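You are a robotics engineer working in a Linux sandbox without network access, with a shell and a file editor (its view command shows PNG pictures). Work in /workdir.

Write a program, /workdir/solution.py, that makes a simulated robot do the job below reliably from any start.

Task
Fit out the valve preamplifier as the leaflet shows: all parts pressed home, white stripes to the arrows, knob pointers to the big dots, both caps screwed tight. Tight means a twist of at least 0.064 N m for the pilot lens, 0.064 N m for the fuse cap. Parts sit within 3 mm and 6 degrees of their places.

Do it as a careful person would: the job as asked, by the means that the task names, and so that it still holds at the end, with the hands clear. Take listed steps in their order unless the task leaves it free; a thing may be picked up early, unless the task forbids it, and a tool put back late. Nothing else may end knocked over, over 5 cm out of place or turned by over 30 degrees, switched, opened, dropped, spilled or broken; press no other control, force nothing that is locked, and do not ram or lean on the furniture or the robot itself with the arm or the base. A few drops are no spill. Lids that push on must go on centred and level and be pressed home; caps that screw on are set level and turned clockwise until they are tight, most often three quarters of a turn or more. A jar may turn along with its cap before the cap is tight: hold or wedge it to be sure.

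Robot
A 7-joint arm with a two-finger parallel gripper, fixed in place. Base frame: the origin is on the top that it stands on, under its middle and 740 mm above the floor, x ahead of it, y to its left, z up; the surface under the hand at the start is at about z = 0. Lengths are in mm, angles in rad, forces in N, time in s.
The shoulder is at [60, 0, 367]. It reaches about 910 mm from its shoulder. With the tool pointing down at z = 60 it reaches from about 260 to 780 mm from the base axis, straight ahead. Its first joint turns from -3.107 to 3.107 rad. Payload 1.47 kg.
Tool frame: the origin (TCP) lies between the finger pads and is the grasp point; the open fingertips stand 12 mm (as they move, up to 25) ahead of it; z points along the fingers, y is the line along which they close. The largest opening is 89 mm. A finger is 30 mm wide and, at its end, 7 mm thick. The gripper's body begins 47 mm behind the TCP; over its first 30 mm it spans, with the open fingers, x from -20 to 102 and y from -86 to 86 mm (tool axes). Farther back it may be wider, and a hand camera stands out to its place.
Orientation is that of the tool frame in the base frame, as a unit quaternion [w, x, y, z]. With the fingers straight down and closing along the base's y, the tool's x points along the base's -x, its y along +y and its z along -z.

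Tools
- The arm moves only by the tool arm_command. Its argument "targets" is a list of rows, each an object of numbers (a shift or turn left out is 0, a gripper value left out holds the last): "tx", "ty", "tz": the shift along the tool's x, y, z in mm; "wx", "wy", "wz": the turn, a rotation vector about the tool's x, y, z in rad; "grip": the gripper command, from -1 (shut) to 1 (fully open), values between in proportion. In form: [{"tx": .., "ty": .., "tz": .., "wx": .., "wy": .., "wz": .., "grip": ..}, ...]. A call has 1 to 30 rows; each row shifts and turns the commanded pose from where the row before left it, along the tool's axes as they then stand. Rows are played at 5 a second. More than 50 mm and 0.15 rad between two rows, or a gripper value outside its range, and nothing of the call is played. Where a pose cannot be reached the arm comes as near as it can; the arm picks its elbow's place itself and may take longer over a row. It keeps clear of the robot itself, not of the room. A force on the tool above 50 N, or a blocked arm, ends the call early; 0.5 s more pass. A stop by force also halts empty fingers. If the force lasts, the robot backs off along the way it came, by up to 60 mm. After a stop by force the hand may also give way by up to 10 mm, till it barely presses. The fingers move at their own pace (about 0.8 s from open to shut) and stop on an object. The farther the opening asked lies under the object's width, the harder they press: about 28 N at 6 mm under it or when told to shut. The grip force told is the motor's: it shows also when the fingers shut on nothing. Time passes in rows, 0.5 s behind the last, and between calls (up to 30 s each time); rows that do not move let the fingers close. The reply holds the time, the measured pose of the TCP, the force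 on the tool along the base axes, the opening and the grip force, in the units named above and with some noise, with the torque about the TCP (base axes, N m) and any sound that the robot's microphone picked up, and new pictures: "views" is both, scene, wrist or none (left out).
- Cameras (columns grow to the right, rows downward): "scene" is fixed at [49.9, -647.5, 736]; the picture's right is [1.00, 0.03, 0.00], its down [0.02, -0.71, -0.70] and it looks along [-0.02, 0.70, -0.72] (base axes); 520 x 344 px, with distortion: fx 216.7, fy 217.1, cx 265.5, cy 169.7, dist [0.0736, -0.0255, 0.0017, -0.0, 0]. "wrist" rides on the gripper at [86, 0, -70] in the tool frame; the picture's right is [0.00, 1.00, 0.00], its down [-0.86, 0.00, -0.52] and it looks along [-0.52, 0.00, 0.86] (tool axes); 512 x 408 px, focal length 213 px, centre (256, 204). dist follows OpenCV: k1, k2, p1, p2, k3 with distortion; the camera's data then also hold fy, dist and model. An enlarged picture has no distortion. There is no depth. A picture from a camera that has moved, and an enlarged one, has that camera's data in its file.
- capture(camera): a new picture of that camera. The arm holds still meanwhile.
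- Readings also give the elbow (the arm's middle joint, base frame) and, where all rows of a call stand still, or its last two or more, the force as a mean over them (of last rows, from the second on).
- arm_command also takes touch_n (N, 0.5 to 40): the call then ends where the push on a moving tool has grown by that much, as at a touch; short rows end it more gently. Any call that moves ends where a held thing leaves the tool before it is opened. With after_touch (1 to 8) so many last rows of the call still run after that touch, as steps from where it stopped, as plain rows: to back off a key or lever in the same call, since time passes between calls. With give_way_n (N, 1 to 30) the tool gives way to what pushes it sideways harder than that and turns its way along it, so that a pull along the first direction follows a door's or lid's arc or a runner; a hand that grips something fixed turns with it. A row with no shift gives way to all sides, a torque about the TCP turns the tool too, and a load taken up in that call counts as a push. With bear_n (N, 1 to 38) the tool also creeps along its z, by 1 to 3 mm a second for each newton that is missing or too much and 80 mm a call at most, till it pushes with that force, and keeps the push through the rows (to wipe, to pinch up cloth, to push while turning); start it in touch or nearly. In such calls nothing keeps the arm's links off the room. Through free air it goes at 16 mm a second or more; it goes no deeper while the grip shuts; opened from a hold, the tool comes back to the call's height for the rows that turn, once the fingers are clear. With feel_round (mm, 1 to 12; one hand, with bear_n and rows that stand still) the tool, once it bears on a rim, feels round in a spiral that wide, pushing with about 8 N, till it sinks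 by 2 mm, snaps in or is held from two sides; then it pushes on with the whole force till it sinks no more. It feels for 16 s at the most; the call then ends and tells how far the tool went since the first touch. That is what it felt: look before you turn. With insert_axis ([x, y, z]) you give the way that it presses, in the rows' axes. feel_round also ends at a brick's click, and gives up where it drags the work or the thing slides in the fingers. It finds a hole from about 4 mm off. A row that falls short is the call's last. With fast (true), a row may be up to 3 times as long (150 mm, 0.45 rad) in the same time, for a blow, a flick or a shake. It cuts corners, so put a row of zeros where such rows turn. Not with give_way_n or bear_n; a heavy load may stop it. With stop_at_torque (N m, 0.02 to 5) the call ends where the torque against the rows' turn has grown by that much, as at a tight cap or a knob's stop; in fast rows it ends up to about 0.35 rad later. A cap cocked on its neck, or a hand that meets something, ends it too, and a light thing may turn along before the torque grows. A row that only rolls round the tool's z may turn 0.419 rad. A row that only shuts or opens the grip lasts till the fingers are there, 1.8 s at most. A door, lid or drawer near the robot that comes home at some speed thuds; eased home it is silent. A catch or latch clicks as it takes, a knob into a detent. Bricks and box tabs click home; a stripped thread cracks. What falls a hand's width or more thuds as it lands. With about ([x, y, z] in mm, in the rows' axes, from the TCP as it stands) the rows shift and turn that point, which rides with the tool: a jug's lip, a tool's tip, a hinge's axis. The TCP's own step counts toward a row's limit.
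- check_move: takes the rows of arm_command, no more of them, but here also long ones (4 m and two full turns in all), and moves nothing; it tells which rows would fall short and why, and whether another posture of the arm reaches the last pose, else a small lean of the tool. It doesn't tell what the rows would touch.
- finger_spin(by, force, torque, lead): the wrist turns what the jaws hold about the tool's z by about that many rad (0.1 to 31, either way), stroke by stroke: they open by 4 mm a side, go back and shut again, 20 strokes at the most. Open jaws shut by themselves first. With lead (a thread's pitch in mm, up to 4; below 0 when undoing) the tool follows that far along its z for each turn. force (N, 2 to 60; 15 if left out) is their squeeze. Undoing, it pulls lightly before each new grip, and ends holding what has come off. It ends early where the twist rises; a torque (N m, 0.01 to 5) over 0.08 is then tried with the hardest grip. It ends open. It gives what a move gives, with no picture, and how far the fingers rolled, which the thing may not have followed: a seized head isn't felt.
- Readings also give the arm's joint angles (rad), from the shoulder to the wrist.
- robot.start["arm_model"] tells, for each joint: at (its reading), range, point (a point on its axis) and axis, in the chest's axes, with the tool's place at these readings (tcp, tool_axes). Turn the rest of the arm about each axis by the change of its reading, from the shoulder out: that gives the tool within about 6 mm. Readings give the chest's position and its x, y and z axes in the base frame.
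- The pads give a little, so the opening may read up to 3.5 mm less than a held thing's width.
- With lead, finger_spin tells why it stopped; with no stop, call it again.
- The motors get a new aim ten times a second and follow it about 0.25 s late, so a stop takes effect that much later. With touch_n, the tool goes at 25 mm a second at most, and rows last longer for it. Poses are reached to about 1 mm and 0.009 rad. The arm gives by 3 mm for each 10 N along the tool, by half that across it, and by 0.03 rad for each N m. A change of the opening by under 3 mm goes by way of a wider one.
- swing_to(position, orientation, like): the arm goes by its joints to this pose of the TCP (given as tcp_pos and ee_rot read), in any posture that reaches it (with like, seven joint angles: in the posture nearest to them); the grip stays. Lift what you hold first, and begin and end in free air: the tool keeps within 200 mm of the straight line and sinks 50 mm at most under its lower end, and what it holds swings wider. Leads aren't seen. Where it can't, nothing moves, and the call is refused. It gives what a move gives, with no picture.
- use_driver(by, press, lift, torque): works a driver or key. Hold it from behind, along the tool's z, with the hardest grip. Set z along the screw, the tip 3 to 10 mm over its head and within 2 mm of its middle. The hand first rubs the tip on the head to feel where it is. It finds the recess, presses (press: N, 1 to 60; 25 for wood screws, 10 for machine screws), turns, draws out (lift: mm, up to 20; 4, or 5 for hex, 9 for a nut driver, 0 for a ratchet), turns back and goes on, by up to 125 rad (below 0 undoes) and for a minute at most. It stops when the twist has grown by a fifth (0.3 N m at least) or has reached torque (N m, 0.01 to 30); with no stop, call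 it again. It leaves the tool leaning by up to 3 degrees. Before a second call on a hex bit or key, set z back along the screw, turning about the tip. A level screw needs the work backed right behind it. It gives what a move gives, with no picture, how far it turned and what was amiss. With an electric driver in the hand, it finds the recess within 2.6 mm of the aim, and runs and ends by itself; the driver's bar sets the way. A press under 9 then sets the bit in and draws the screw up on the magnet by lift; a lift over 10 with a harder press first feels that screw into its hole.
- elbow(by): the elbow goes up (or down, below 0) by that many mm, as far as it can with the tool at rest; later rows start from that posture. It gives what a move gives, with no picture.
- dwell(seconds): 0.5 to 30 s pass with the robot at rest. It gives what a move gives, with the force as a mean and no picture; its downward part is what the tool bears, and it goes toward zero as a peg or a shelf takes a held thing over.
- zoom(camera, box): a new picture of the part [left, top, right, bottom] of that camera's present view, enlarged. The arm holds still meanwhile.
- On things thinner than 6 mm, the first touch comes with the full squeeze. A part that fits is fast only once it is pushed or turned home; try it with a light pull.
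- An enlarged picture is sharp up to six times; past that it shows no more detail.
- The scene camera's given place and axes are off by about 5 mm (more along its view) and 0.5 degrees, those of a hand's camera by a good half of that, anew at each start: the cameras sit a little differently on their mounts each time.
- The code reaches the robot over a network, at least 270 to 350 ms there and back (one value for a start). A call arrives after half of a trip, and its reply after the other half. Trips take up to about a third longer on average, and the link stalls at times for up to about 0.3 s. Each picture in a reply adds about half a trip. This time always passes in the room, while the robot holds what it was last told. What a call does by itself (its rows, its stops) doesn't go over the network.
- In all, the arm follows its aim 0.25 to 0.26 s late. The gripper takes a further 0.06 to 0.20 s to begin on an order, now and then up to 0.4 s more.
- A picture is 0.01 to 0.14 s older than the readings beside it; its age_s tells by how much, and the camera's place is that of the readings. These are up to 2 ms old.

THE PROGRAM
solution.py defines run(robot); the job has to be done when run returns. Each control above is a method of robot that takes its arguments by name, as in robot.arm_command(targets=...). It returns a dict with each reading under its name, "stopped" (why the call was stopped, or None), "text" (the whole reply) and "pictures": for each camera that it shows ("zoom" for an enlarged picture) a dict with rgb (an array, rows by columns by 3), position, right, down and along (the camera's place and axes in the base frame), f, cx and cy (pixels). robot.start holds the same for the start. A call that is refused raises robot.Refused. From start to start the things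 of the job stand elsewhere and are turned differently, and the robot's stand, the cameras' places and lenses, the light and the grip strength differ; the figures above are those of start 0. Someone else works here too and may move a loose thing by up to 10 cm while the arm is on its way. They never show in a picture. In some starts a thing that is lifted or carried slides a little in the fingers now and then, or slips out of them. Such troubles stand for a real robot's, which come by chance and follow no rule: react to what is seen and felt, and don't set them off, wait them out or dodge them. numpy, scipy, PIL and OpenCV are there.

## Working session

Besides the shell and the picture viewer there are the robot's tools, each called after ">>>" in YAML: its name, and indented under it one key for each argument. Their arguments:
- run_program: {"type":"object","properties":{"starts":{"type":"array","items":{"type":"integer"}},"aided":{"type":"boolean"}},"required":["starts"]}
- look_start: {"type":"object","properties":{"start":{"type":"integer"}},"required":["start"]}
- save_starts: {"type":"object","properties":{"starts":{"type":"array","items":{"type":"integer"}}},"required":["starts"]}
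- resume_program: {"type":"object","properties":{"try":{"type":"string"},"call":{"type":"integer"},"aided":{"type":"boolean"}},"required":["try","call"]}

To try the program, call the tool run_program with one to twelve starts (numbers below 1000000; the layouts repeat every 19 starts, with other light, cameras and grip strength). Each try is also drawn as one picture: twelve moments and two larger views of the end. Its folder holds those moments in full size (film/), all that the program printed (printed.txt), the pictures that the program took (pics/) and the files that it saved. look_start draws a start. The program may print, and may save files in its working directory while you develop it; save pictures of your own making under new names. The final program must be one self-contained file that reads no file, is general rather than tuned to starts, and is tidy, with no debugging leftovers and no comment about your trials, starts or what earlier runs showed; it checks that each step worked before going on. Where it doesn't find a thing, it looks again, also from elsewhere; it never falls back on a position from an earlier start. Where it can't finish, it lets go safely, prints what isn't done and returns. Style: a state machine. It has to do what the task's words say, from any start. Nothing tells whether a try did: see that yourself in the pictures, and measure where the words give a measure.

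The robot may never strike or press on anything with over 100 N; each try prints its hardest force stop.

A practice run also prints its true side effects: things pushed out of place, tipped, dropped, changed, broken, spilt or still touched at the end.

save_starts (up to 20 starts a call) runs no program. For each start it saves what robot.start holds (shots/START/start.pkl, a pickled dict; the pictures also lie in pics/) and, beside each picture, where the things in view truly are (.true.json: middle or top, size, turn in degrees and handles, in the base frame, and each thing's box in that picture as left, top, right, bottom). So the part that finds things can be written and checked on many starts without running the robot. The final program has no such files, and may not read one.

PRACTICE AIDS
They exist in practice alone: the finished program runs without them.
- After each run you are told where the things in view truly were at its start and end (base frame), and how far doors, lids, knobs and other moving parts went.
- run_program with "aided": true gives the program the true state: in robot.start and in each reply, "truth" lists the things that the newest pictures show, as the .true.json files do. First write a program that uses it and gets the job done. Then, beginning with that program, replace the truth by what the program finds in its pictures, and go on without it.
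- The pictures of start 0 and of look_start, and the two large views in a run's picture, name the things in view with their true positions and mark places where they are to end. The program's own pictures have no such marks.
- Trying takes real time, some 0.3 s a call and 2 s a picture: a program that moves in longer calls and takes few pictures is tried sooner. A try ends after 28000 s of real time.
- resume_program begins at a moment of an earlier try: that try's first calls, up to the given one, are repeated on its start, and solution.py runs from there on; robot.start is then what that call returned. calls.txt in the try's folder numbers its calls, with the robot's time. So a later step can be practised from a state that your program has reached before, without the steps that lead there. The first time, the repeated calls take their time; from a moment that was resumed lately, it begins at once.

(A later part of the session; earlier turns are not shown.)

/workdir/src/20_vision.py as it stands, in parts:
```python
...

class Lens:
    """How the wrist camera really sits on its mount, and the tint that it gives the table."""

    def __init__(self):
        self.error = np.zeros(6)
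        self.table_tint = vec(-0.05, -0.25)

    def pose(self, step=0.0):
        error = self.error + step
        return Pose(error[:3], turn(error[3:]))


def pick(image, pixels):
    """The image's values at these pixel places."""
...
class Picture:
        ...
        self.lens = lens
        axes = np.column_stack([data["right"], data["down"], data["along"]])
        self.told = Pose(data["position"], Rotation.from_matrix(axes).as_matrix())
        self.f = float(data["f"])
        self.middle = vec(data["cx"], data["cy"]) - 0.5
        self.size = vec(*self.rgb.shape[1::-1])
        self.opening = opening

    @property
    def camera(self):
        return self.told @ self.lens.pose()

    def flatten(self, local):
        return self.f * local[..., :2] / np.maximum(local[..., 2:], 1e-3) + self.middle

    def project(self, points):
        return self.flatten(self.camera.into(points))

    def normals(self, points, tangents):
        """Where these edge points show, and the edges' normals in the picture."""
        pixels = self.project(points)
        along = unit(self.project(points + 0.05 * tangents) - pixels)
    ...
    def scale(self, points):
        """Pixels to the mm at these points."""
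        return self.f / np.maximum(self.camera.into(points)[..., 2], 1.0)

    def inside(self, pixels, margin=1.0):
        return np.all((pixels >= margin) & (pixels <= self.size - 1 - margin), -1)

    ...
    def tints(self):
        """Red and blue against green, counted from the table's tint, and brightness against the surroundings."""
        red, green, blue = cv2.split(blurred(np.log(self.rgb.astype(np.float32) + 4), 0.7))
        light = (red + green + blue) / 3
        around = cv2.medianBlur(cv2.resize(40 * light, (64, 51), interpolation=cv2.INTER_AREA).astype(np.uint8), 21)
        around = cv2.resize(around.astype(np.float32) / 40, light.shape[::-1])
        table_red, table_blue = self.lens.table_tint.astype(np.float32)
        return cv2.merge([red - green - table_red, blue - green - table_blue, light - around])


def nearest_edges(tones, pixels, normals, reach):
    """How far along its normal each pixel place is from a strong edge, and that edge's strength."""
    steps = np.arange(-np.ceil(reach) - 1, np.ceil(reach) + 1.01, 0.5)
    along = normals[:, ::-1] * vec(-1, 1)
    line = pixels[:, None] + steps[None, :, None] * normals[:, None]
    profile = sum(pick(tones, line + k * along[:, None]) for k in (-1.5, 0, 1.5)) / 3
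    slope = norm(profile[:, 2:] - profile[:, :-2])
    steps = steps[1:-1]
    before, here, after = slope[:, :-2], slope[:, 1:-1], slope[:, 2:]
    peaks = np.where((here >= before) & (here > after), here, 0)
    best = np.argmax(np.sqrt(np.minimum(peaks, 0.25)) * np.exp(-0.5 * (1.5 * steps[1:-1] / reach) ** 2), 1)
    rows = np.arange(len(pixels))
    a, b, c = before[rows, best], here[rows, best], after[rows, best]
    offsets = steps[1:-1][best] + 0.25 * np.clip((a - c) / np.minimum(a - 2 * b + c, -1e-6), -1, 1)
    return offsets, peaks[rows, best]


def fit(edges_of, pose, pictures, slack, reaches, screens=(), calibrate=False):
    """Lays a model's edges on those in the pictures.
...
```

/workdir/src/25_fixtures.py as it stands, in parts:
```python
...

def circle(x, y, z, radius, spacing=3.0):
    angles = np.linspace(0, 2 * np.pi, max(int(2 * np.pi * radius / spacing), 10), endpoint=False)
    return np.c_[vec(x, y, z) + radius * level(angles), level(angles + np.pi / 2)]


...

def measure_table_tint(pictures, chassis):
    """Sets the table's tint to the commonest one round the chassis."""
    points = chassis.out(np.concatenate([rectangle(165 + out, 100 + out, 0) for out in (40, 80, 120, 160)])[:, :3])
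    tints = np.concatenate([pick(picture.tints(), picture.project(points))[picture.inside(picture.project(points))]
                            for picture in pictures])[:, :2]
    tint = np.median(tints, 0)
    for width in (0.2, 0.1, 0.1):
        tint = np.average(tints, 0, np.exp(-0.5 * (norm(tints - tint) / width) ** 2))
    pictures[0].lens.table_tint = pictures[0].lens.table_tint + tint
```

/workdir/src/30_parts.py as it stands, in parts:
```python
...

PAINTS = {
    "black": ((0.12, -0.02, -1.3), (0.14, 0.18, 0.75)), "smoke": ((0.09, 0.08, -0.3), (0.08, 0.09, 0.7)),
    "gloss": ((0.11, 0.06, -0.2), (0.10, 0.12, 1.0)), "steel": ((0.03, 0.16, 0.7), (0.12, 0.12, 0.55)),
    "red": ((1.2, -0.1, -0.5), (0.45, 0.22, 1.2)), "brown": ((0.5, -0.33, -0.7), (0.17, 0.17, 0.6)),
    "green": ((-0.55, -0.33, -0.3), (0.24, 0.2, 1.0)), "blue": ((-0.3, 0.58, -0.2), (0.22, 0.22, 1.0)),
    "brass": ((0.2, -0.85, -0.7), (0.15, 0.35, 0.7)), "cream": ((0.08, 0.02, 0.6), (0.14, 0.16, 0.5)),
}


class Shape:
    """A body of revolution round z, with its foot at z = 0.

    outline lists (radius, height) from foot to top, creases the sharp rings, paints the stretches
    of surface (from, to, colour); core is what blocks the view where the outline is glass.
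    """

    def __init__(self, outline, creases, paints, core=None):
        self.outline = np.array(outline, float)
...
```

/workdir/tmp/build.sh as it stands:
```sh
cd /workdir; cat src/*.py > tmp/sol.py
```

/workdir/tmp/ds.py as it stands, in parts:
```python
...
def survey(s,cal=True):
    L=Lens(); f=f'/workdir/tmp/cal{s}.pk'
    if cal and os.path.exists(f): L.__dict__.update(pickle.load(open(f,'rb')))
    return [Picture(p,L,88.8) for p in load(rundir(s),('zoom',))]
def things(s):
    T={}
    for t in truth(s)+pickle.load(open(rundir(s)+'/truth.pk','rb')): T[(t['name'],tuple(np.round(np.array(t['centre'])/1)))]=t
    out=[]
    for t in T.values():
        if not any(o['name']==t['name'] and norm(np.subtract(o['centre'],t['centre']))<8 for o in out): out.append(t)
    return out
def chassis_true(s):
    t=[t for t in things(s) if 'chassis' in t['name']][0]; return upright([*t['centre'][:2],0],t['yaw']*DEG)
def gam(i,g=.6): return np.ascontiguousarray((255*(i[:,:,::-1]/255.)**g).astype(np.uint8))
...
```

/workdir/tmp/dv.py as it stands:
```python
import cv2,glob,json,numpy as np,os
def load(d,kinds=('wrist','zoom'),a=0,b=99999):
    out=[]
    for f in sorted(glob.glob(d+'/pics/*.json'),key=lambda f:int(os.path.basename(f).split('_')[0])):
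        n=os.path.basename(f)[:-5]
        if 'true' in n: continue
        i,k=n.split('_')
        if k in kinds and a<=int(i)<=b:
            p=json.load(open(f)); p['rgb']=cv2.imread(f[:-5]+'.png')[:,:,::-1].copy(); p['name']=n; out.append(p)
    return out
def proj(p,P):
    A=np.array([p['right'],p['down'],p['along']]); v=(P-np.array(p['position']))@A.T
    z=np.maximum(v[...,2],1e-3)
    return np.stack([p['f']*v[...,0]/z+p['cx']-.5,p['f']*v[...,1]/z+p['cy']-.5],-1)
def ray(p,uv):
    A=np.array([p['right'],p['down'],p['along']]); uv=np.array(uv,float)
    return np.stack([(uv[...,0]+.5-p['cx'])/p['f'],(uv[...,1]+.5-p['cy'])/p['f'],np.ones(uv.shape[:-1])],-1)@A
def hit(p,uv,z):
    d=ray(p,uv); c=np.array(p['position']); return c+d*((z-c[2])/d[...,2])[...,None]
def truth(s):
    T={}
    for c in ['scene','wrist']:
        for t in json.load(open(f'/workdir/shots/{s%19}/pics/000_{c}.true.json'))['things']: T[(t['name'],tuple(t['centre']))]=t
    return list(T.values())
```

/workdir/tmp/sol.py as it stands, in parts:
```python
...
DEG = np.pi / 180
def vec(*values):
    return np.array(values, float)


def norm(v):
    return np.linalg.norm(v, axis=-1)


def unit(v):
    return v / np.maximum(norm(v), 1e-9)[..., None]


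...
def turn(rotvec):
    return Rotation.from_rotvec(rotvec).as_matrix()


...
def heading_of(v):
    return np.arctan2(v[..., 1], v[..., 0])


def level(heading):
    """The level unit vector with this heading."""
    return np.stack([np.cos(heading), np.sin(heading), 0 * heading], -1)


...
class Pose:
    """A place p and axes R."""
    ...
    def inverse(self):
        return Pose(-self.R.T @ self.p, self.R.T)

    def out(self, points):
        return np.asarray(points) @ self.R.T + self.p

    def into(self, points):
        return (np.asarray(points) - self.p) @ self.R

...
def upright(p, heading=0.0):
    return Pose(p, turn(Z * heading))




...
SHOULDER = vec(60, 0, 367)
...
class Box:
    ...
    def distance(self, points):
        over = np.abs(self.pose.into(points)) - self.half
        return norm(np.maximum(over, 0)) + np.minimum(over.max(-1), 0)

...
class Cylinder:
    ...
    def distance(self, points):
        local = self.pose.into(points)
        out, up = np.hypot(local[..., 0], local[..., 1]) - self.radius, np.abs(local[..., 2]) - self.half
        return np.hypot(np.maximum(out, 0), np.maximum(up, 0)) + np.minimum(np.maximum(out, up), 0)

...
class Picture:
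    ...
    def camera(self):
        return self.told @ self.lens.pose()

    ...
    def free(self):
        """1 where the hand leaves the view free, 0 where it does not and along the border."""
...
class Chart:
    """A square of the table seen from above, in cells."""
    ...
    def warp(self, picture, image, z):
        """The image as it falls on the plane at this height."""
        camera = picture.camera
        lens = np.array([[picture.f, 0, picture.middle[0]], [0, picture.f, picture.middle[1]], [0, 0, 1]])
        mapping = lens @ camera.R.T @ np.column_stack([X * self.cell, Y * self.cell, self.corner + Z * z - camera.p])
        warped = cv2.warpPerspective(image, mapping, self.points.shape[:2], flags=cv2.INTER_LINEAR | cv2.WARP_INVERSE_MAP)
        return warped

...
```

View /workdir/tmp/a.png

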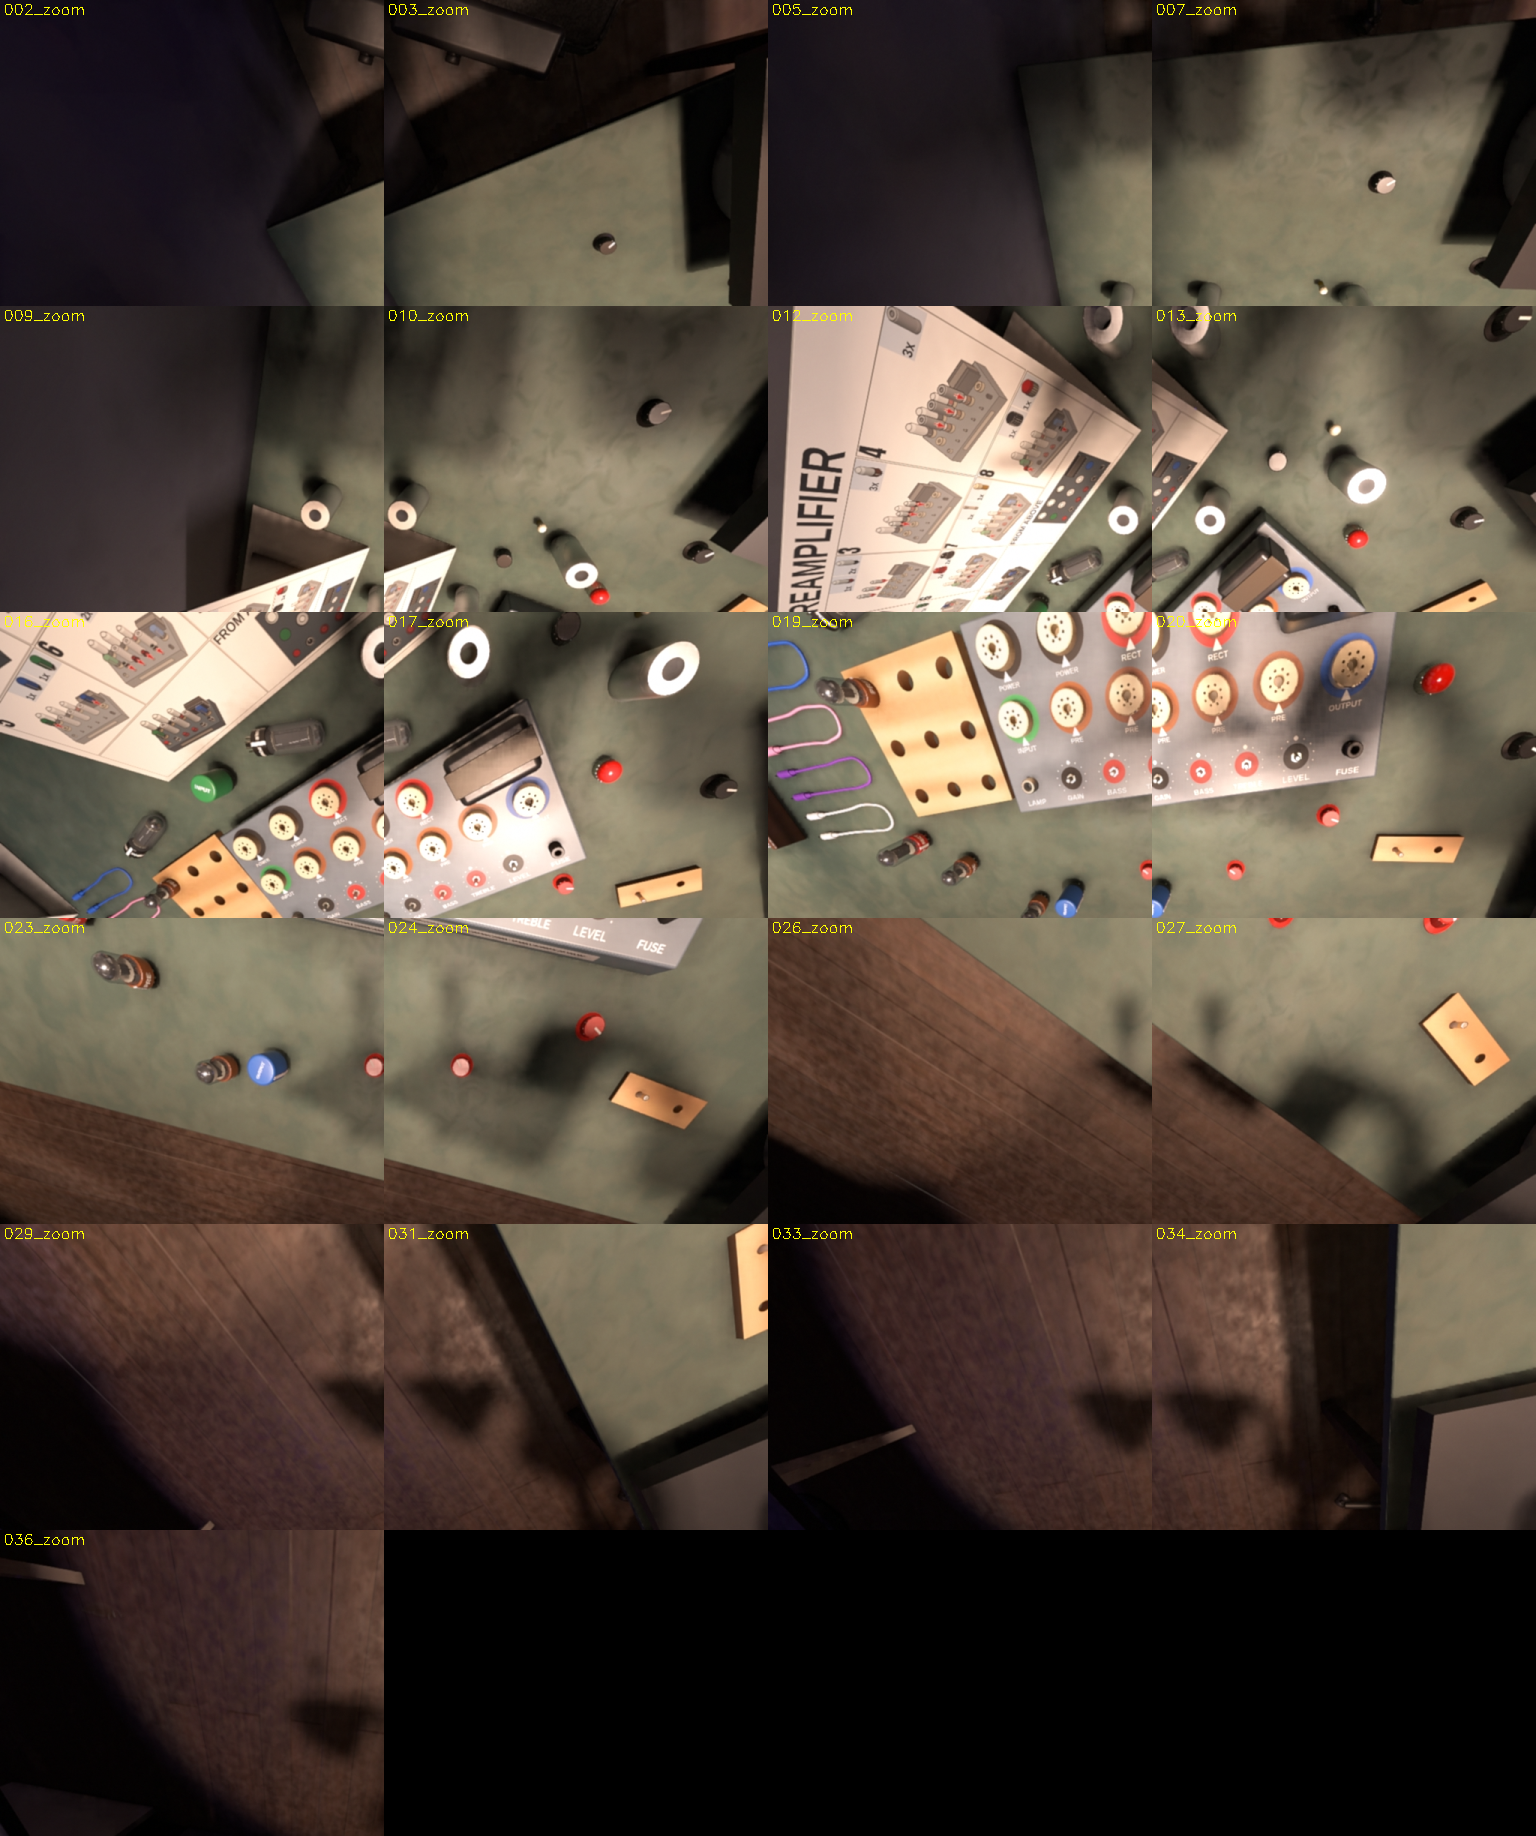

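```bash
cd /workdir && cat > tmp/t6.py <<'E'
from ds import *
import sys
def run(s):
    P=survey(s); ch=Chart(SHOULDER+X*150,900,4.0)
    tot=0;cnt=1e-6
    for p in P:
        f=ch.warp(p,p.free(),0); w=f*(p.camera.p[2]/norm(ch.points-p.camera.p))**6*(p.camera.into(ch.points)[...,2]>0)
        tot=tot+w[...,None]*ch.warp(p,p.rgb.astype(np.float32),0); cnt=cnt+w
    im=gam((tot/cnt[...,None]).astype(np.uint8),.7)
    im=np.ascontiguousarray(im.transpose(1,0,2)[::-1,::-1])[:340]
    cv2.putText(im,str(s%19),(5,20),0,.7,(0,255,255),2)
    return im
S=list(map(int,sys.argv[1:]))
a=[run(s) for s in S]
while len(a)%4: a.append(a[0]*0)
cv2.imwrite('tmp/a.png',np.vstack([np.hstack(a[i:i+4]) for i in range(0,len(a),4)]))
E
python3 tmp/t6.py $(seq 19 37)
```

```text
(no output)
```

View /workdir/tmp/a.png

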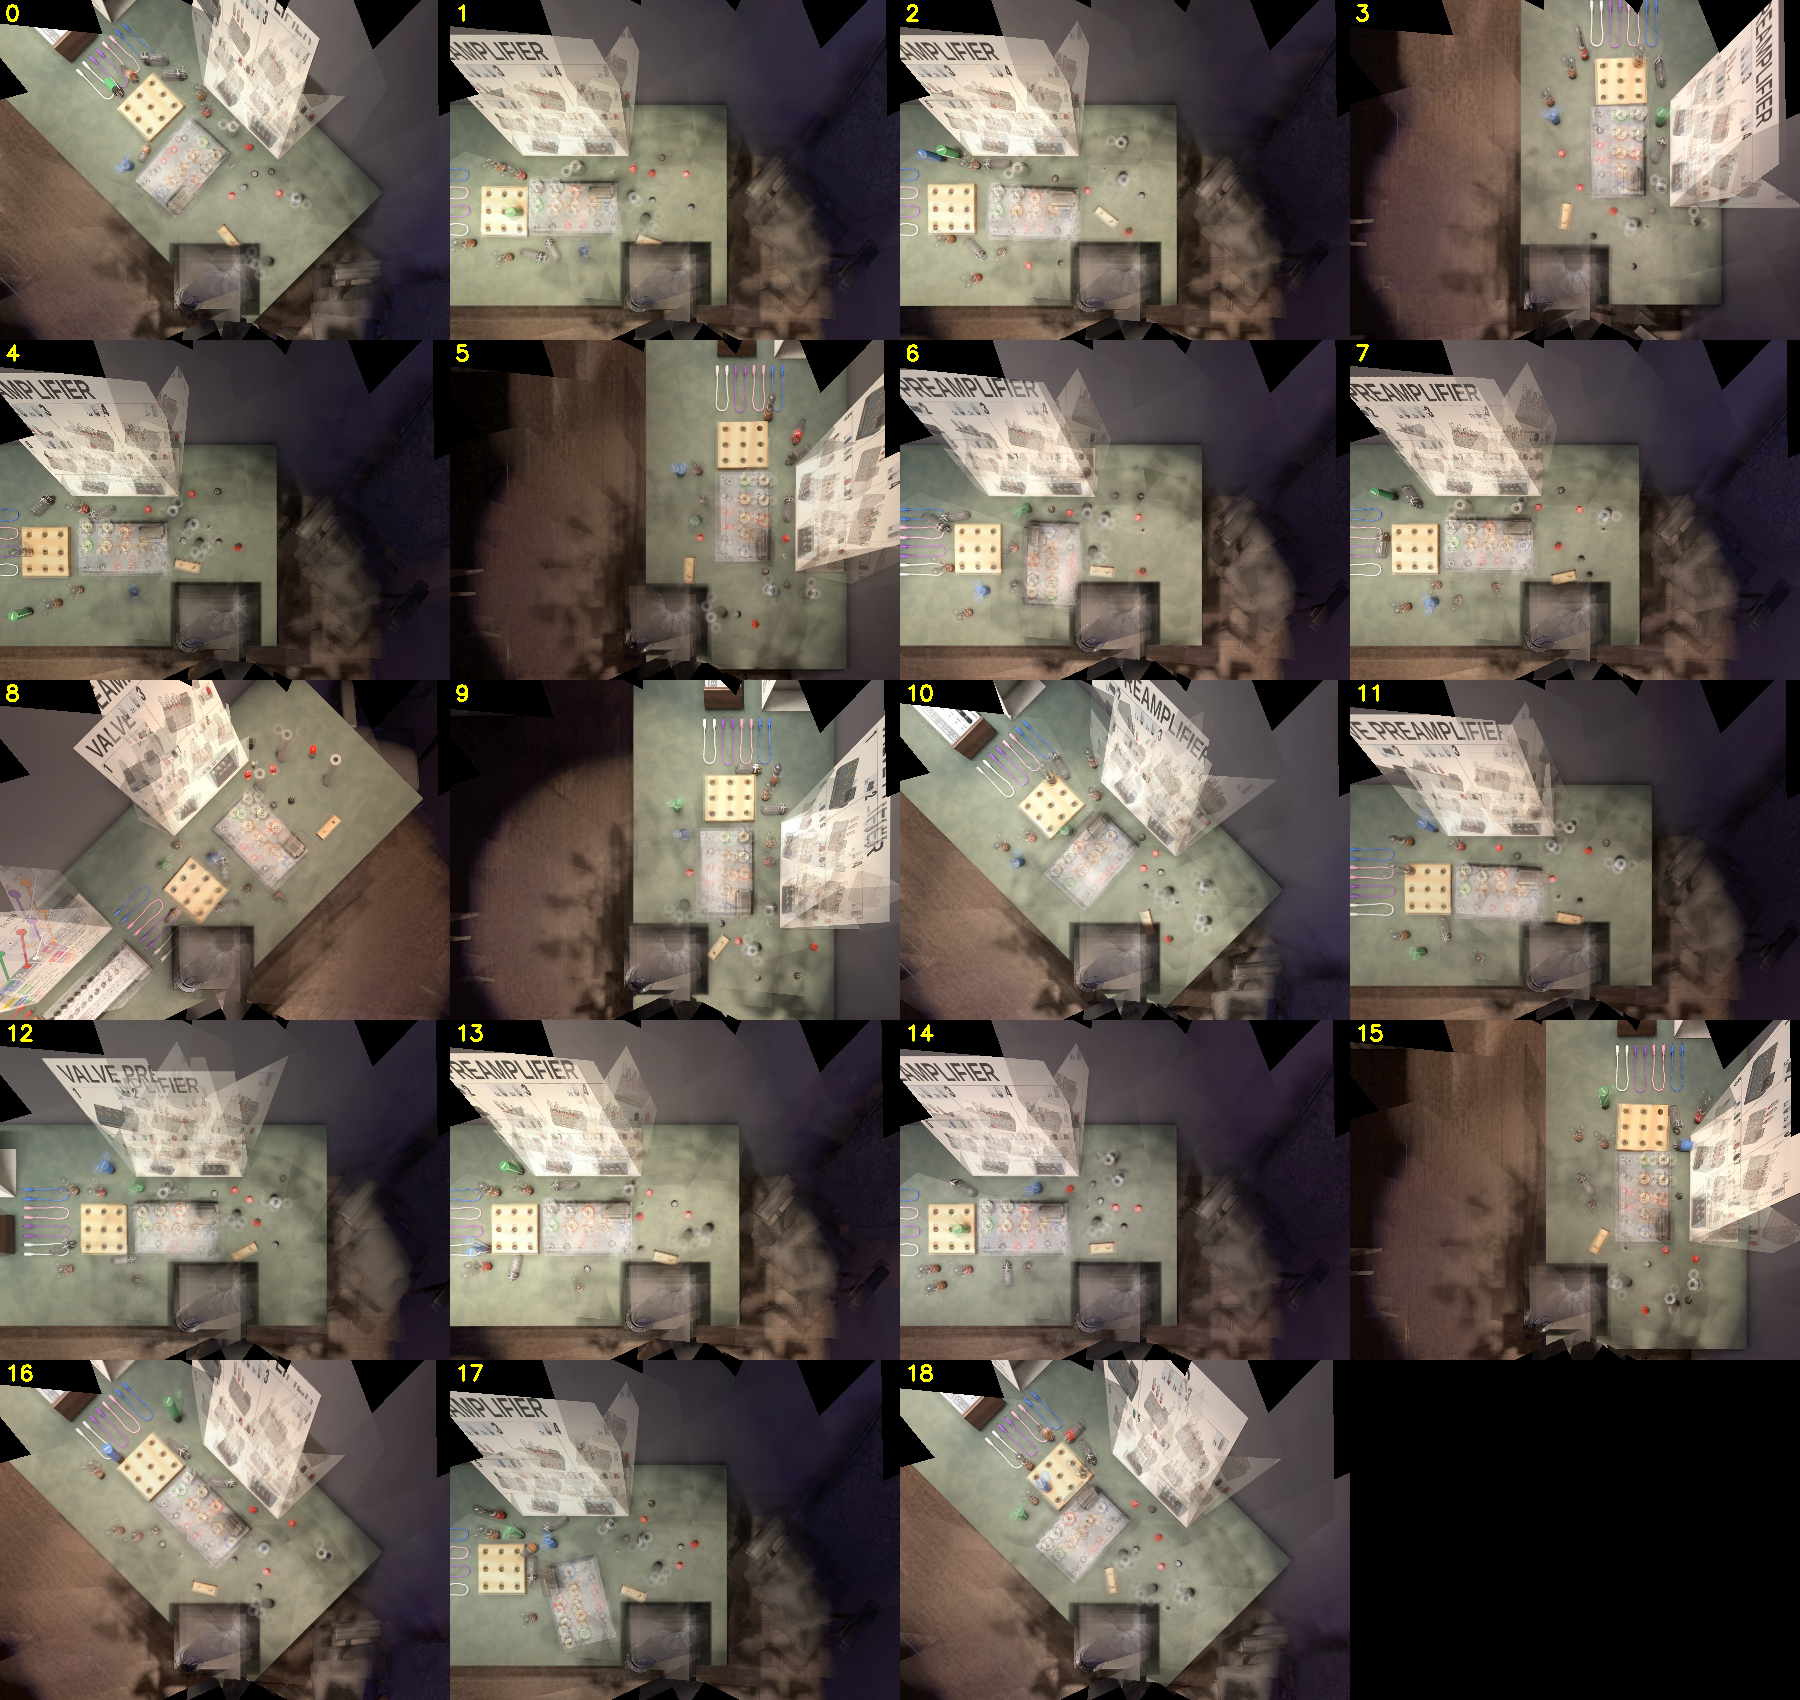

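```bash
cd /workdir && python3 - <<'E'
import re
s=open('src/25_fixtures.py').read()
i=s.index('def circle')
head='''

# ------------------------------------------------------------------ fixtures

def circle(x, y, z, radius, spacing=3.0):
    """Marks along a level circle. A mark is a point and the tangent there."""
    angles = np.linspace(0, 2 * np.pi, max(int(2 * np.pi * radius / spacing), 10), endpoint=False)
    return np.c_[vec(x, y, z) + radius * level(angles), level(angles + np.pi / 2)]


def polyline(corners, spacing=5.0):
    corners = np.array(corners, float)
    sides = [(np.linspace(a, b, int(norm(b - a) / spacing) + 2)[1:-1], unit(b - a)) for a, b in zip(corners, corners[1:])]
    return np.concatenate([np.c_[points, way + 0 * points] for points, way in sides])


def rectangle(half_x, half_y, z, spacing=5.0):
    return polyline([(sx * half_x, sy * half_y, z) for sx, sy in ((1, 1), (-1, 1), (-1, -1), (1, -1), (1, 1))], spacing)


def marks_of(marks):
    return lambda eye: (marks[:, :3], marks[:, 3:])


DECK, SOCKET_TOP = 55.0, 69.5
SOCKETS = [(-128, 69), (-60, 69), (8, 69), (-128, 5), (-64, 5), (0, 5), (64, 5), (128, 5)]
SHAFTS = [(-81, -67), (-27, -67), (27, -67), (81, -67)]
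LAMP, FUSE_HOLDER = (-135, -67), (135, -67)
CHASSIS_MARKS = np.concatenate(
    [circle(x, y, z, radius) for x, y in SOCKETS for z, radius in ((SOCKET_TOP, 17.4), (SOCKET_TOP, 4.2), (DECK, 24.45))]
    + [circle(x, y, DECK, 13.4) for x, y in SHAFTS])
CHASSIS_OUTLINE = rectangle(165, 100, DECK)

RACK_TOP = 20.0
RACK_HOLES = [(60.0 * i, 68.3 * j) for i in (-1, 0, 1) for j in (-1, 0, 1)]
RACK_MARKS = np.concatenate([circle(x, y, RACK_TOP, 11.2) for x, y in RACK_HOLES] + [rectangle(87, 98, RACK_TOP)])
STAND_TOP = 12.0
STAND_MARKS = rectangle(50, 18, STAND_TOP, 3.0)

LEAFLET_SLOPE = 60.5 * DEG
LEAFLET_MARKS = polyline([(-211, 113, 202), (-211, 0, 2), (211, 0, 2), (211, 113, 202)], 8.0)
ROBOT_SOLIDS = [Box((-137, -134, 0), (140, 218, 104)), Cylinder(75, 0, 480), Cylinder(52, 0, 900, Pose((-95, 160, 0)))]


def chassis_solids(pose):
    def post(place, radius, top):
        return Cylinder(radius, DECK, top, pose @ Pose((*place, 0)))

    return ([Box((-165, -100, 0), (165, 100, DECK), pose), Box((62, 36, DECK), (162, 98, 111), pose),
             post(LAMP, 9, 69), post(FUSE_HOLDER, 8, 75)]
            + [post(place, 17.4, SOCKET_TOP) for place in SOCKETS] + [post(place, 3, 70) for place in SHAFTS])


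def leaflet_solids(pose):
    """The leaflet, its stand and the wall behind them."""
    return [Box((-213, -3, -8), (213, 310, 3), pose @ Pose(R=turn(X * LEAFLET_SLOPE))),
            Box((-213, 60, 0), (213, 200, 100), pose), Box((-213, 115, 0), (213, 200, 200), pose),
            Box((-2000, 195, 0), (2000, 400, 1500), pose)]


class Chart:
    """A square of the bench seen from above, in cells."""

    def __init__(self, middle, half, cell):
        self.cell = cell
        self.corner = vec(middle[0] - half, middle[1] - half, 0)
        line = np.arange(0, 2 * half, cell)
        self.points = self.corner + np.stack(np.meshgrid(line, line, [0]), -1)[:, :, 0]

    def warp(self, picture, image, z):
        """The image as it falls on the plane at this height."""
        camera = picture.camera
        mapping = picture.matrix @ np.column_stack([X * self.cell, Y * self.cell, self.corner + Z * z - camera.p])
        warped = cv2.warpPerspective(image, mapping, self.points.shape[:2], flags=cv2.INTER_LINEAR | cv2.WARP_INVERSE_MAP)
        return warped * ((self.points + Z * z - camera.p) @ camera.R[:, 2] > 0).reshape(warped.shape[:2] + (1,) * (warped.ndim - 2))

    def at(self, layer, points):
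        return pick(layer.astype(np.float32), (points - self.corner)[..., :2] / self.cell)

    def mean(self, pictures, image_of, z):
        """What the pictures show on the plane at this height; 0 where none shows it."""
        total = count = np.float32(0.01)
        for picture in pictures:
            seen = self.warp(picture, picture.free(), z)
            if seen.any():
                total, count = total + seen * self.warp(picture, image_of(picture), z), count + seen
        return (total - 0.01) / count + np.zeros(self.points.shape[:2], np.float32)

    def edges(self, pictures, z):
        """The edges on the plane at this height, as most of the pictures show them."""
        total, count = np.zeros(self.points.shape[:2], complex), np.full(self.points.shape[:2], 0.7)
        for picture in pictures:
            seen = self.warp(picture, picture.free(), z) > 0.99
            if not seen.any():
                continue
            points, camera = self.points[seen] + Z * z, picture.camera
            spread = max(0.9 * self.cell * np.median(picture.scale(points)), 1.0)
            found = self.warp(picture, picture.edges(spread), z)[seen] @ np.array([1, 1j])
            normal, local = np.exp(0.5j * np.angle(found)), camera.into(points)
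            across = np.c_[normal.real, normal.imag, -(normal.real * local[:, 0] + normal.imag * local[:, 1]) / local[:, 2]]
            total[seen] += np.abs(found) * np.exp(2j * heading_of(across @ camera.R.T))
            count[seen] += 1
        return total / count

    def edge_terms(self, pictures, marks):
        return [(marks[marks[:, 2] == z], self.edges(pictures, z)) for z in np.unique(marks[:, 2])]

    def best_match(self, terms, headings, allowed=1.0):
        """Where marks agree best with their layers, of edges or of plain values: the pose, and a score of up to 1."""
        marks = np.concatenate([some for some, _ in terms])
        half = int(norm(marks[:, :2]).max() / self.cell) + 1
        best = (None, -1.0)
        for heading in headings:
            score = 0
            for some, layer in terms:
                column, row = np.round(upright(0 * Z, heading).out(some[:, :3])[:, :2] / self.cell).astype(int).T + half
                angles = 2 * (heading_of(some[:, 3:]) + heading)
                channels = [(layer.real, -np.cos(angles)), (layer.imag, -np.sin(angles))] if np.iscomplexobj(layer) else [(layer, 1)]
                for values, weights in channels:
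                    stencil = np.zeros((2 * half + 1, 2 * half + 1), np.float32)
                    np.add.at(stencil, (row, column), weights / len(marks))
                    score = score + cv2.filter2D(values.astype(np.float32), -1, stencil, borderType=cv2.BORDER_CONSTANT)
            score = score * allowed
            place = np.unravel_index(np.argmax(score), score.shape)
            best = max(best, (upright(self.points[place], heading), score[place]), key=lambda found: found[1])
        return best


ON_BENCH = vec(15, 15, 0, 0, 0, 0.2)


def showing(pictures, points, share=0.25):
    return [picture for picture in pictures if picture.inside(picture.project(points)).mean() > share]


def settle(marks, pose, pictures, reaches, screens=(), calibrate=False):
    """Fits the marks of something that stands on the bench."""
    pictures = showing(pictures, pose.out(marks[:, :3]), 0.1)
    return fit(marks_of(marks), pose, pictures, ON_BENCH, reaches, screens, calibrate) if pictures else (pose, 0.0)


def find_chassis(pictures, chart, calibrate=False):
    terms = chart.edge_terms(pictures, np.concatenate([CHASSIS_MARKS, CHASSIS_OUTLINE]))
    pose, _ = chart.best_match(terms, np.arange(0, 360, 4) * DEG)
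    for reaches in ((10, 9, 7), (7, 5, 4), (3, 2, 1.5, 1)):
        pose, share = settle(CHASSIS_MARKS, pose, pictures, reaches, chassis_solids(pose), calibrate)
    return pose if share > 0.6 else None


def measure_bench_tint(pictures, chassis):
    """Sets the bench's tint to the commonest one round the chassis."""
    points = chassis.out(np.concatenate([rectangle(165 + out, 100 + out, 0) for out in (40, 80, 120, 160)])[:, :3])
    tints = np.concatenate([pick(picture.tints(), picture.project(points))[picture.inside(picture.project(points))]
                            for picture in showing(pictures, points, 0.1)])[:, :2]
    tint = np.median(tints, 0)
    for width in (0.2, 0.1, 0.1):
        tint = np.average(tints, 0, np.exp(-0.5 * (norm(tints - tint) / width) ** 2))
    pictures[0].lens.bench_tint = pictures[0].lens.bench_tint + tint


def find_leaflet(pictures, chart, bare, allowed):
    paper = chart.mean(pictures, lambda picture: np.clip((picture.rgb.min(-1) - np.float32(90)) / 60, 0, 1), 0) * (1 - bare)
    terms = [(polyline([(-205, 12, 0), (205, 12, 0), (150, 50, 0), (-150, 50, 0)]), paper),
             (polyline([(-240, 15, 0), (-222, -10, 0), (222, -10, 0), (240, 15, 0)]), bare)]
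    pose, score = chart.best_match(terms, np.arange(0, 360, 3) * DEG, allowed)
    return settle(LEAFLET_MARKS, pose, pictures, (15, 10, 6, 3))[0] if score > 0.5 else None


def find_wood(marks, pictures, chart, allowed, screens):
    """One of the two wooden blocks."""
    top, (half_x, half_y) = marks[0, 2], marks[:, :2].max(0)
    wood = chart.mean(pictures, lambda picture: picture.paint("wood"), top)
    terms = chart.edge_terms(pictures, marks) + [(rectangle(half_x - 7, half_y - 7, top), wood),
                                                 (rectangle(half_x + 9, half_y + 9, top, 10.0), 1 - wood)]
    pose, score = chart.best_match(terms, np.arange(0, 180, 4) * DEG, allowed)
    pose, share = settle(marks, pose, pictures, (6, 4, 2, 1.5), screens)
    return pose, score, share
'''
open('src/25_fixtures.py','w').write(head)
v=open('src/20_vision.py').read()
v=v.replace('table_tint','bench_tint').replace("gives the table","gives the bench").replace("the table's tint","the bench's tint").replace('table_red','bench_red').replace('table_blue','bench_blue')
v=v.replace('''    def flatten(self, local):''','''    @property
    def matrix(self):
        """Takes a way from the camera to its pixel, in homogeneous form."""
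        return np.array([[self.f, 0, self.middle[0]], [0, self.f, self.middle[1]], [0, 0, 1]]) @ self.camera.R.T

    def flatten(self, local):''')
v=v.replace('''

def nearest_edges''','''
    def paint(self, name):
        return likeness(self.tints(), name)


def likeness(tints, paint):
    tint, width = np.float32(PAINTS[paint])
    return np.exp(-0.5 * cv2.transform(((tints - tint) / width) ** 2, np.ones((1, 3))))


def strangeness(tints):
    """Near 1 where a tint is not that of the bench, lit or in shade."""
    red, blue, light = cv2.split(tints)
    off = (red / np.where(red < 0, 0.12, 0.06)) ** 2 + (blue / 0.07) ** 2 + (np.maximum(np.abs(light) - 0.8, 0) / 0.3) ** 2
    return (1 - np.exp(-0.5 * off)).astype(np.float32)


def nearest_edges''')
p=open('src/30_parts.py').read()
a=p.index('PAINTS = {'); b=p.index('class Shape')
paints=p[a:b].replace('''(0.14, 0.16, 0.5)),\n}''','''(0.14, 0.16, 0.5)),\n    "wood": ((0.25, -0.3, 0.6), (0.2, 0.22, 0.6)),\n}''')
open('src/30_parts.py','w').write(p[:a]+p[b:])
v=v.replace('class Lens:',paints+'class Lens:')
open('src/20_vision.py','w').write(v)
E
sh tmp/build.sh; sed -i "s/L.__dict__.update(pickle.load(open(f,'rb')))/d=pickle.load(open(f,'rb')); L.error=d['error']; L.bench_tint=d.get('table_tint',d.get('bench_tint'))/" tmp/ds.py
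cat > tmp/t7.py <<'E'
from ds import *
for s in map(int,sys.argv[1:]):
    t0=time.time(); P=survey(s); T=chassis_true(s)
    P=[p for p in P if strangeness(p.tints()[::8,::8]).mean()<0.95]
    ch=Chart(T.p,700,4.0)
    bare=ch.mean(P,lambda p:1-strangeness(p.tints()),0)
    d=chassis_solids(T)[0].distance(ch.points)
    lf=find_leaflet(P,ch,bare,(d>0)&(d<400)); t1=time.time()
    rk,a,b=find_wood(RACK_MARKS,P,ch,d>50,chassis_solids(T)[:2])
    st,c,e=find_wood(STAND_MARKS,P,ch,(d>10)&(norm(ch.points-rk.p)>130),chassis_solids(T)[:2])
    f=lambda q:np.r_[q.p[:2],heading_of(q.R[:,0])/DEG].round(1)
    fu=[t for t in things(s) if 'cartridge' in t['name']]
    print(s,len(P),f(lf),f(lf.inverse()@rk),'%.2f %.2f'%(a,b),f(lf.inverse()@st),'%.2f %.2f'%(c,e),[st.into(t['centre']).round(1) for t in fu],'%.0f %.0f'%(t1-t0,time.time()-t1),flush=True)
    pickle.dump((lf,rk,st),open(f'tmp/fix{s}.pk','wb'))
E
export OMP_NUM_THREADS=1 OPENBLAS_NUM_THREADS=1; python3 tmp/t7.py $(seq 19 28) > tmp/o1 2>&1 & python3 tmp/t7.py $(seq 29 37) > tmp/o2 2>&1; wait; cat tmp/o1 tmp/o2
```

```text
19 34 [527.9 238.1 139.5] [ -74.4 -127.6  -94.5] 0.69 0.70 [110.3 431.4 -98.7] 0.66 0.73 [array([25.9, -0.6, 16. ])] 6 15
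20 32 [172.6 531.  -87.6] [-130.3   94.1  176.3] 0.62 0.66 [426.  -46.4 160.3] 0.60 0.73 [array([25.6,  0.4, 16. ])] 7 15
21 32 [483.  391.6 -90.1] [-283.5 -213.2 -179.8] 0.62 0.72 [ 319.1 -239.1  143.1] 0.72 0.95 [array([25.5, -0.7, 16. ])] 6 14
22 31 [673.3 -81.3 177.2] [ -98.2   97.  -175.5] 0.65 0.64 [431.2 -96.5  -3.8] 0.83 0.90 [array([-26.9,   0.1,  16. ])] 6 11
23 32 [482.4 401.2 -90.1] [-297.6 -224.6 -179.7] 0.71 0.88 [ 251.3 -274.8  169.2] 0.79 0.92 [array([26.2, -1. , 16. ])] 4 9
24 28 [ 391.1 -483.3  179.9] [-283.1 -213.8  180. ] 0.73 0.72 [ 200.  -420.    -1.6] 0.79 0.80 [array([-26.3,  -0.8,  16. ])] 4 10
25 34 [481.2 326.9 -90.3] [-246.6 -212.3 -179.4] 0.65 0.83 [ 235.4 -293.5  175.7] 0.69 0.86 [array([27.3, -0.2, 16. ])] 5 11
26 33 [484.9 348.8 -89.2] [-279.1 -211.   179.1] 0.67 0.92 [ 303.4 -326.1 -168.4] 0.74 0.83 [array([26.7, -0.7, 16. ])] 4 11
27 35 [640.   44.4 -44.8] [-311.8 -207.8 -175.7] 0.80 0.88 [ 233.1 -413.8 -178.7] 0.81 1.00 [array([25.7,  0.4, 16. ])] 5 10
28 31 [ 333.9 -423.1  179.6] [-289.6 -204.6 -179.5] 0.71 0.96 [ 295.3 -240.5  -36.8] 0.66 0.77 [array([-25.8,  -0.4,  16. ])] 5 11
29 34 [ 567.6  -37.9 -135.1] [-249.9 -207.3 -179.9] 0.64 0.77 [ 344.6 -261.   149.8] 0.54 0.62 [array([25.8,  1.1, 16. ])] 7 16
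30 34 [483.1 388.4 -90.3] [-185.4 -214.5 -179.7] 0.67 0.69 [ 368.9 -323.9  169.4] 0.74 0.61 [array([25.5,  0.4, 16. ])] 7 15
31 35 [373.6 383.3  92.3] [95.6 99.5 -2.4] 0.74 0.79 [-459.7  207.6   24. ] 0.75 0.83 [array([25.9, -0.7, 16. ])] 7 15
32 33 [482.6 350.  -90.1] [-274.6 -214.9 -179.7] 0.61 0.83 [ 314.4 -321.6  166.1] 0.69 0.76 [array([26.5, -0.4, 16. ])] 6 10
33 32 [170.2 435.5 -91.5] [-242.1   93.7 -178.4] 0.64 0.74 [ 345.2   38.4 -174.7] 0.78 0.89 [array([26.6, -0.2, 16. ])] 4 9
34 29 [ 560.6 -175.9 -179.5] [-103.2   95.5   -3. ] 0.74 0.97 [334.7 -76.6 -27.2] 0.82 0.90 [array([-26.5,  -0.1,  16. ])] 4 9
35 34 [ 624.7  -59.4 -135.3] [-274.6 -214.8 -179.6] 0.66 0.56 [ 205.6 -398.8 -147.4] 0.76 0.76 [array([25.6,  0.9, 16. ])] 4 10
36 32 [171.1 804.1 -88.4] [132.2  94.8 178.3] 0.67 0.74 [637.4 -11.6 159.6] 0.72 0.82 [array([25.8, -0.1, 16. ])] 4 11
37 35 [ 583.2 -100.4 -135.2] [-283.6 -213.5 -179.6] 0.65 0.78 [ 142.5 -357.   147. ] 0.76 0.95 [array([26.2,  0.3, 16. ])] 6 10
```

```bash
cd /workdir && python3 - <<'E'
s=open('src/25_fixtures.py').read()
a=s.index('def find_leaflet'); b=s.index('def find_wood')
s=s[:a]+'''def find_leaflet(pictures, chart, bare, elsewhere):
    """The leaflet, by its foot: paper behind, the bare bench in front and at both ends."""
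    paper = chart.mean(pictures, lambda picture: np.clip((picture.rgb.min(-1) - np.float32(80)) / 60, 0, 1), 0)
    terms = [(polyline([(-205, 12, 0), (205, 12, 0), (150, 70, 0), (-150, 70, 0)]), paper * (1 - bare) * elsewhere),
             (polyline([(-235, 15, 0), (-222, -10, 0), (222, -10, 0), (235, 15, 0)]), bare)]
    pose, score = chart.best_match(terms, np.arange(0, 360, 3) * DEG)
    print('%.2f'%score,end=' ')
    return settle(LEAFLET_MARKS, pose, pictures, (15, 10, 6, 3))[0] if score > 0.5 else None


'''+s[b:]
open('src/25_fixtures.py','w').write(s)
E
sh tmp/build.sh
cat > tmp/t8.py <<'E'
from ds import *
for s in map(int,sys.argv[1:]):
    t0=time.time(); P=survey(s); T=chassis_true(s)
    P=[p for p in P if strangeness(p.tints()[::8,::8]).mean()<0.95]
    ch=Chart(T.p,700,4.0); _,rk,st=pickle.load(open(f'tmp/fix{s}.pk','rb'))
    bare=ch.mean(P,lambda p:1-strangeness(p.tints()),0)
    d=chassis_solids(T)[0].distance(ch.points)
    lf=find_leaflet(P,ch,bare,(d>40)&(Box((-87,-98,0),(87,98,20),rk).distance(ch.points)>20)); t1=time.time()
    f=lambda q:np.r_[q.p[:2],heading_of(q.R[:,0])/DEG].round(1)
    print(s,len(P),f(lf),f(lf.inverse()@rk),f(lf.inverse()@T),flush=True)
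    pickle.dump((lf,rk,st),open(f'tmp/fix{s}.pk','wb'))
E
export OMP_NUM_THREADS=1 OPENBLAS_NUM_THREADS=1; python3 tmp/t8.py $(seq 19 28) > tmp/o1 2>&1 & python3 tmp/t8.py $(seq 29 37) > tmp/o2 2>&1; wait; cat tmp/o1 tmp/o2
```

```text
0.78 19 34 [ 623.8  -59.3 -135.2] [-274.6 -215.2 -179.7] [ -23.1 -288.7  -87.8]
0.77 20 32 [482.8 399.7 -90.1] [-265.  -221.9  178.7] [  10.  -207.8    0.1]
0.77 21 32 [483.  391.6 -90.1] [-283.5 -213.2 -179.8] [  37.2 -227.9   -1.9]
0.74 22 31 [ 490.6 -382.4 -180. ] [-276.1 -199.2 -178.4] [   2.5 -205.4   -0. ]
0.74 23 32 [482.4 411.9 -90.1] [-287.1 -224.3 -179.7] [  22.1 -207.3    0.1]
0.73 24 28 [ 391.1 -483.3  179.9] [-283.1 -213.8  180. ] [   1.4 -208.3    0.1]
0.69 25 34 [481.2 326.9 -90.3] [-246.5 -212.4 -179.4] [  40.2 -273.    87.3]
0.69 26 33 [483.2 341.4 -90.3] [-282.3 -214.8 -179.8] [   6.5 -197.2    0.3]
0.72 27 35 [632.6  51.8 -44.8] [-301.4 -207.7 -175.7] [  18.3 -260.5  -90.2]
0.74 28 31 [ 333.9 -423.1  179.6] [-289.6 -204.6 -179.5] [   0.3 -215.1    0.4]
0.77 29 34 [ 557.8  -47.5 -135.1] [-263.3 -207.5 -179.8] [  -2.1 -245.6   92.1]
0.71 30 34 [483.  353.1 -90.3] [-220.6 -214.5 -179.7] [  56.1 -224.7   -2.7]
0.63 31 35 [480.1 139.7 -90.2] [-334.4 -210.8 -179.9] [ -49.7 -205.3    0.2]
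0.81 32 33 [482.6 350.  -90.1] [-274.6 -214.9 -179.7] [  10.5 -207.6    0.1]
0.70 33 32 [482.6 399.8 -90.2] [-274.7 -213.4 -179.7] [  10.5 -207.6    0.2]
0.67 34 29 [ 440.6 -461.4  179.4] [-221.8 -193.4   -1.9] [  52.7 -185.8    0.6]
0.76 35 34 [ 624.7  -59.4 -135.3] [-274.6 -214.8 -179.6] [  11.4 -208.6    0.3]
0.69 36 32 [483.1 401.  -90.2] [-272.8 -214.5 -179.9] [  25.3 -345.   103.2]
0.79 37 35 [ 583.2 -100.4 -135.2] [-283.6 -213.5 -179.6] [ -66.4 -305.4   91.2]
```

```bash
cd /workdir && cat > tmp/t9.py <<'E'
from ds import *
rows=[]
for s in map(int,sys.argv[1:]):
    P=survey(s); lf,rk,st=pickle.load(open(f'tmp/fix{s}.pk','rb'))
    pts=lf.out(LEAFLET_MARKS[:,:3]); ims=[]
    for side in (-211,211):
      c=lf.out([side,10,20]); V=sorted(P,key=lambda p:norm(p.project(c)-256))[:2]
      for p in V:
        im=gam(p.rgb,.8)
        for u in p.project(pts): cv2.circle(im,tuple(np.clip(u,-9,999).astype(int)),2,(0,0,255),-1)
        ims.append(cv2.resize(im,None,fx=.6,fy=.6))
    rows.append(np.hstack(ims))
cv2.imwrite('tmp/a.png',np.vstack(rows))
E
python3 tmp/t9.py 23 26 30 31 34
```

```text
(no output)
```

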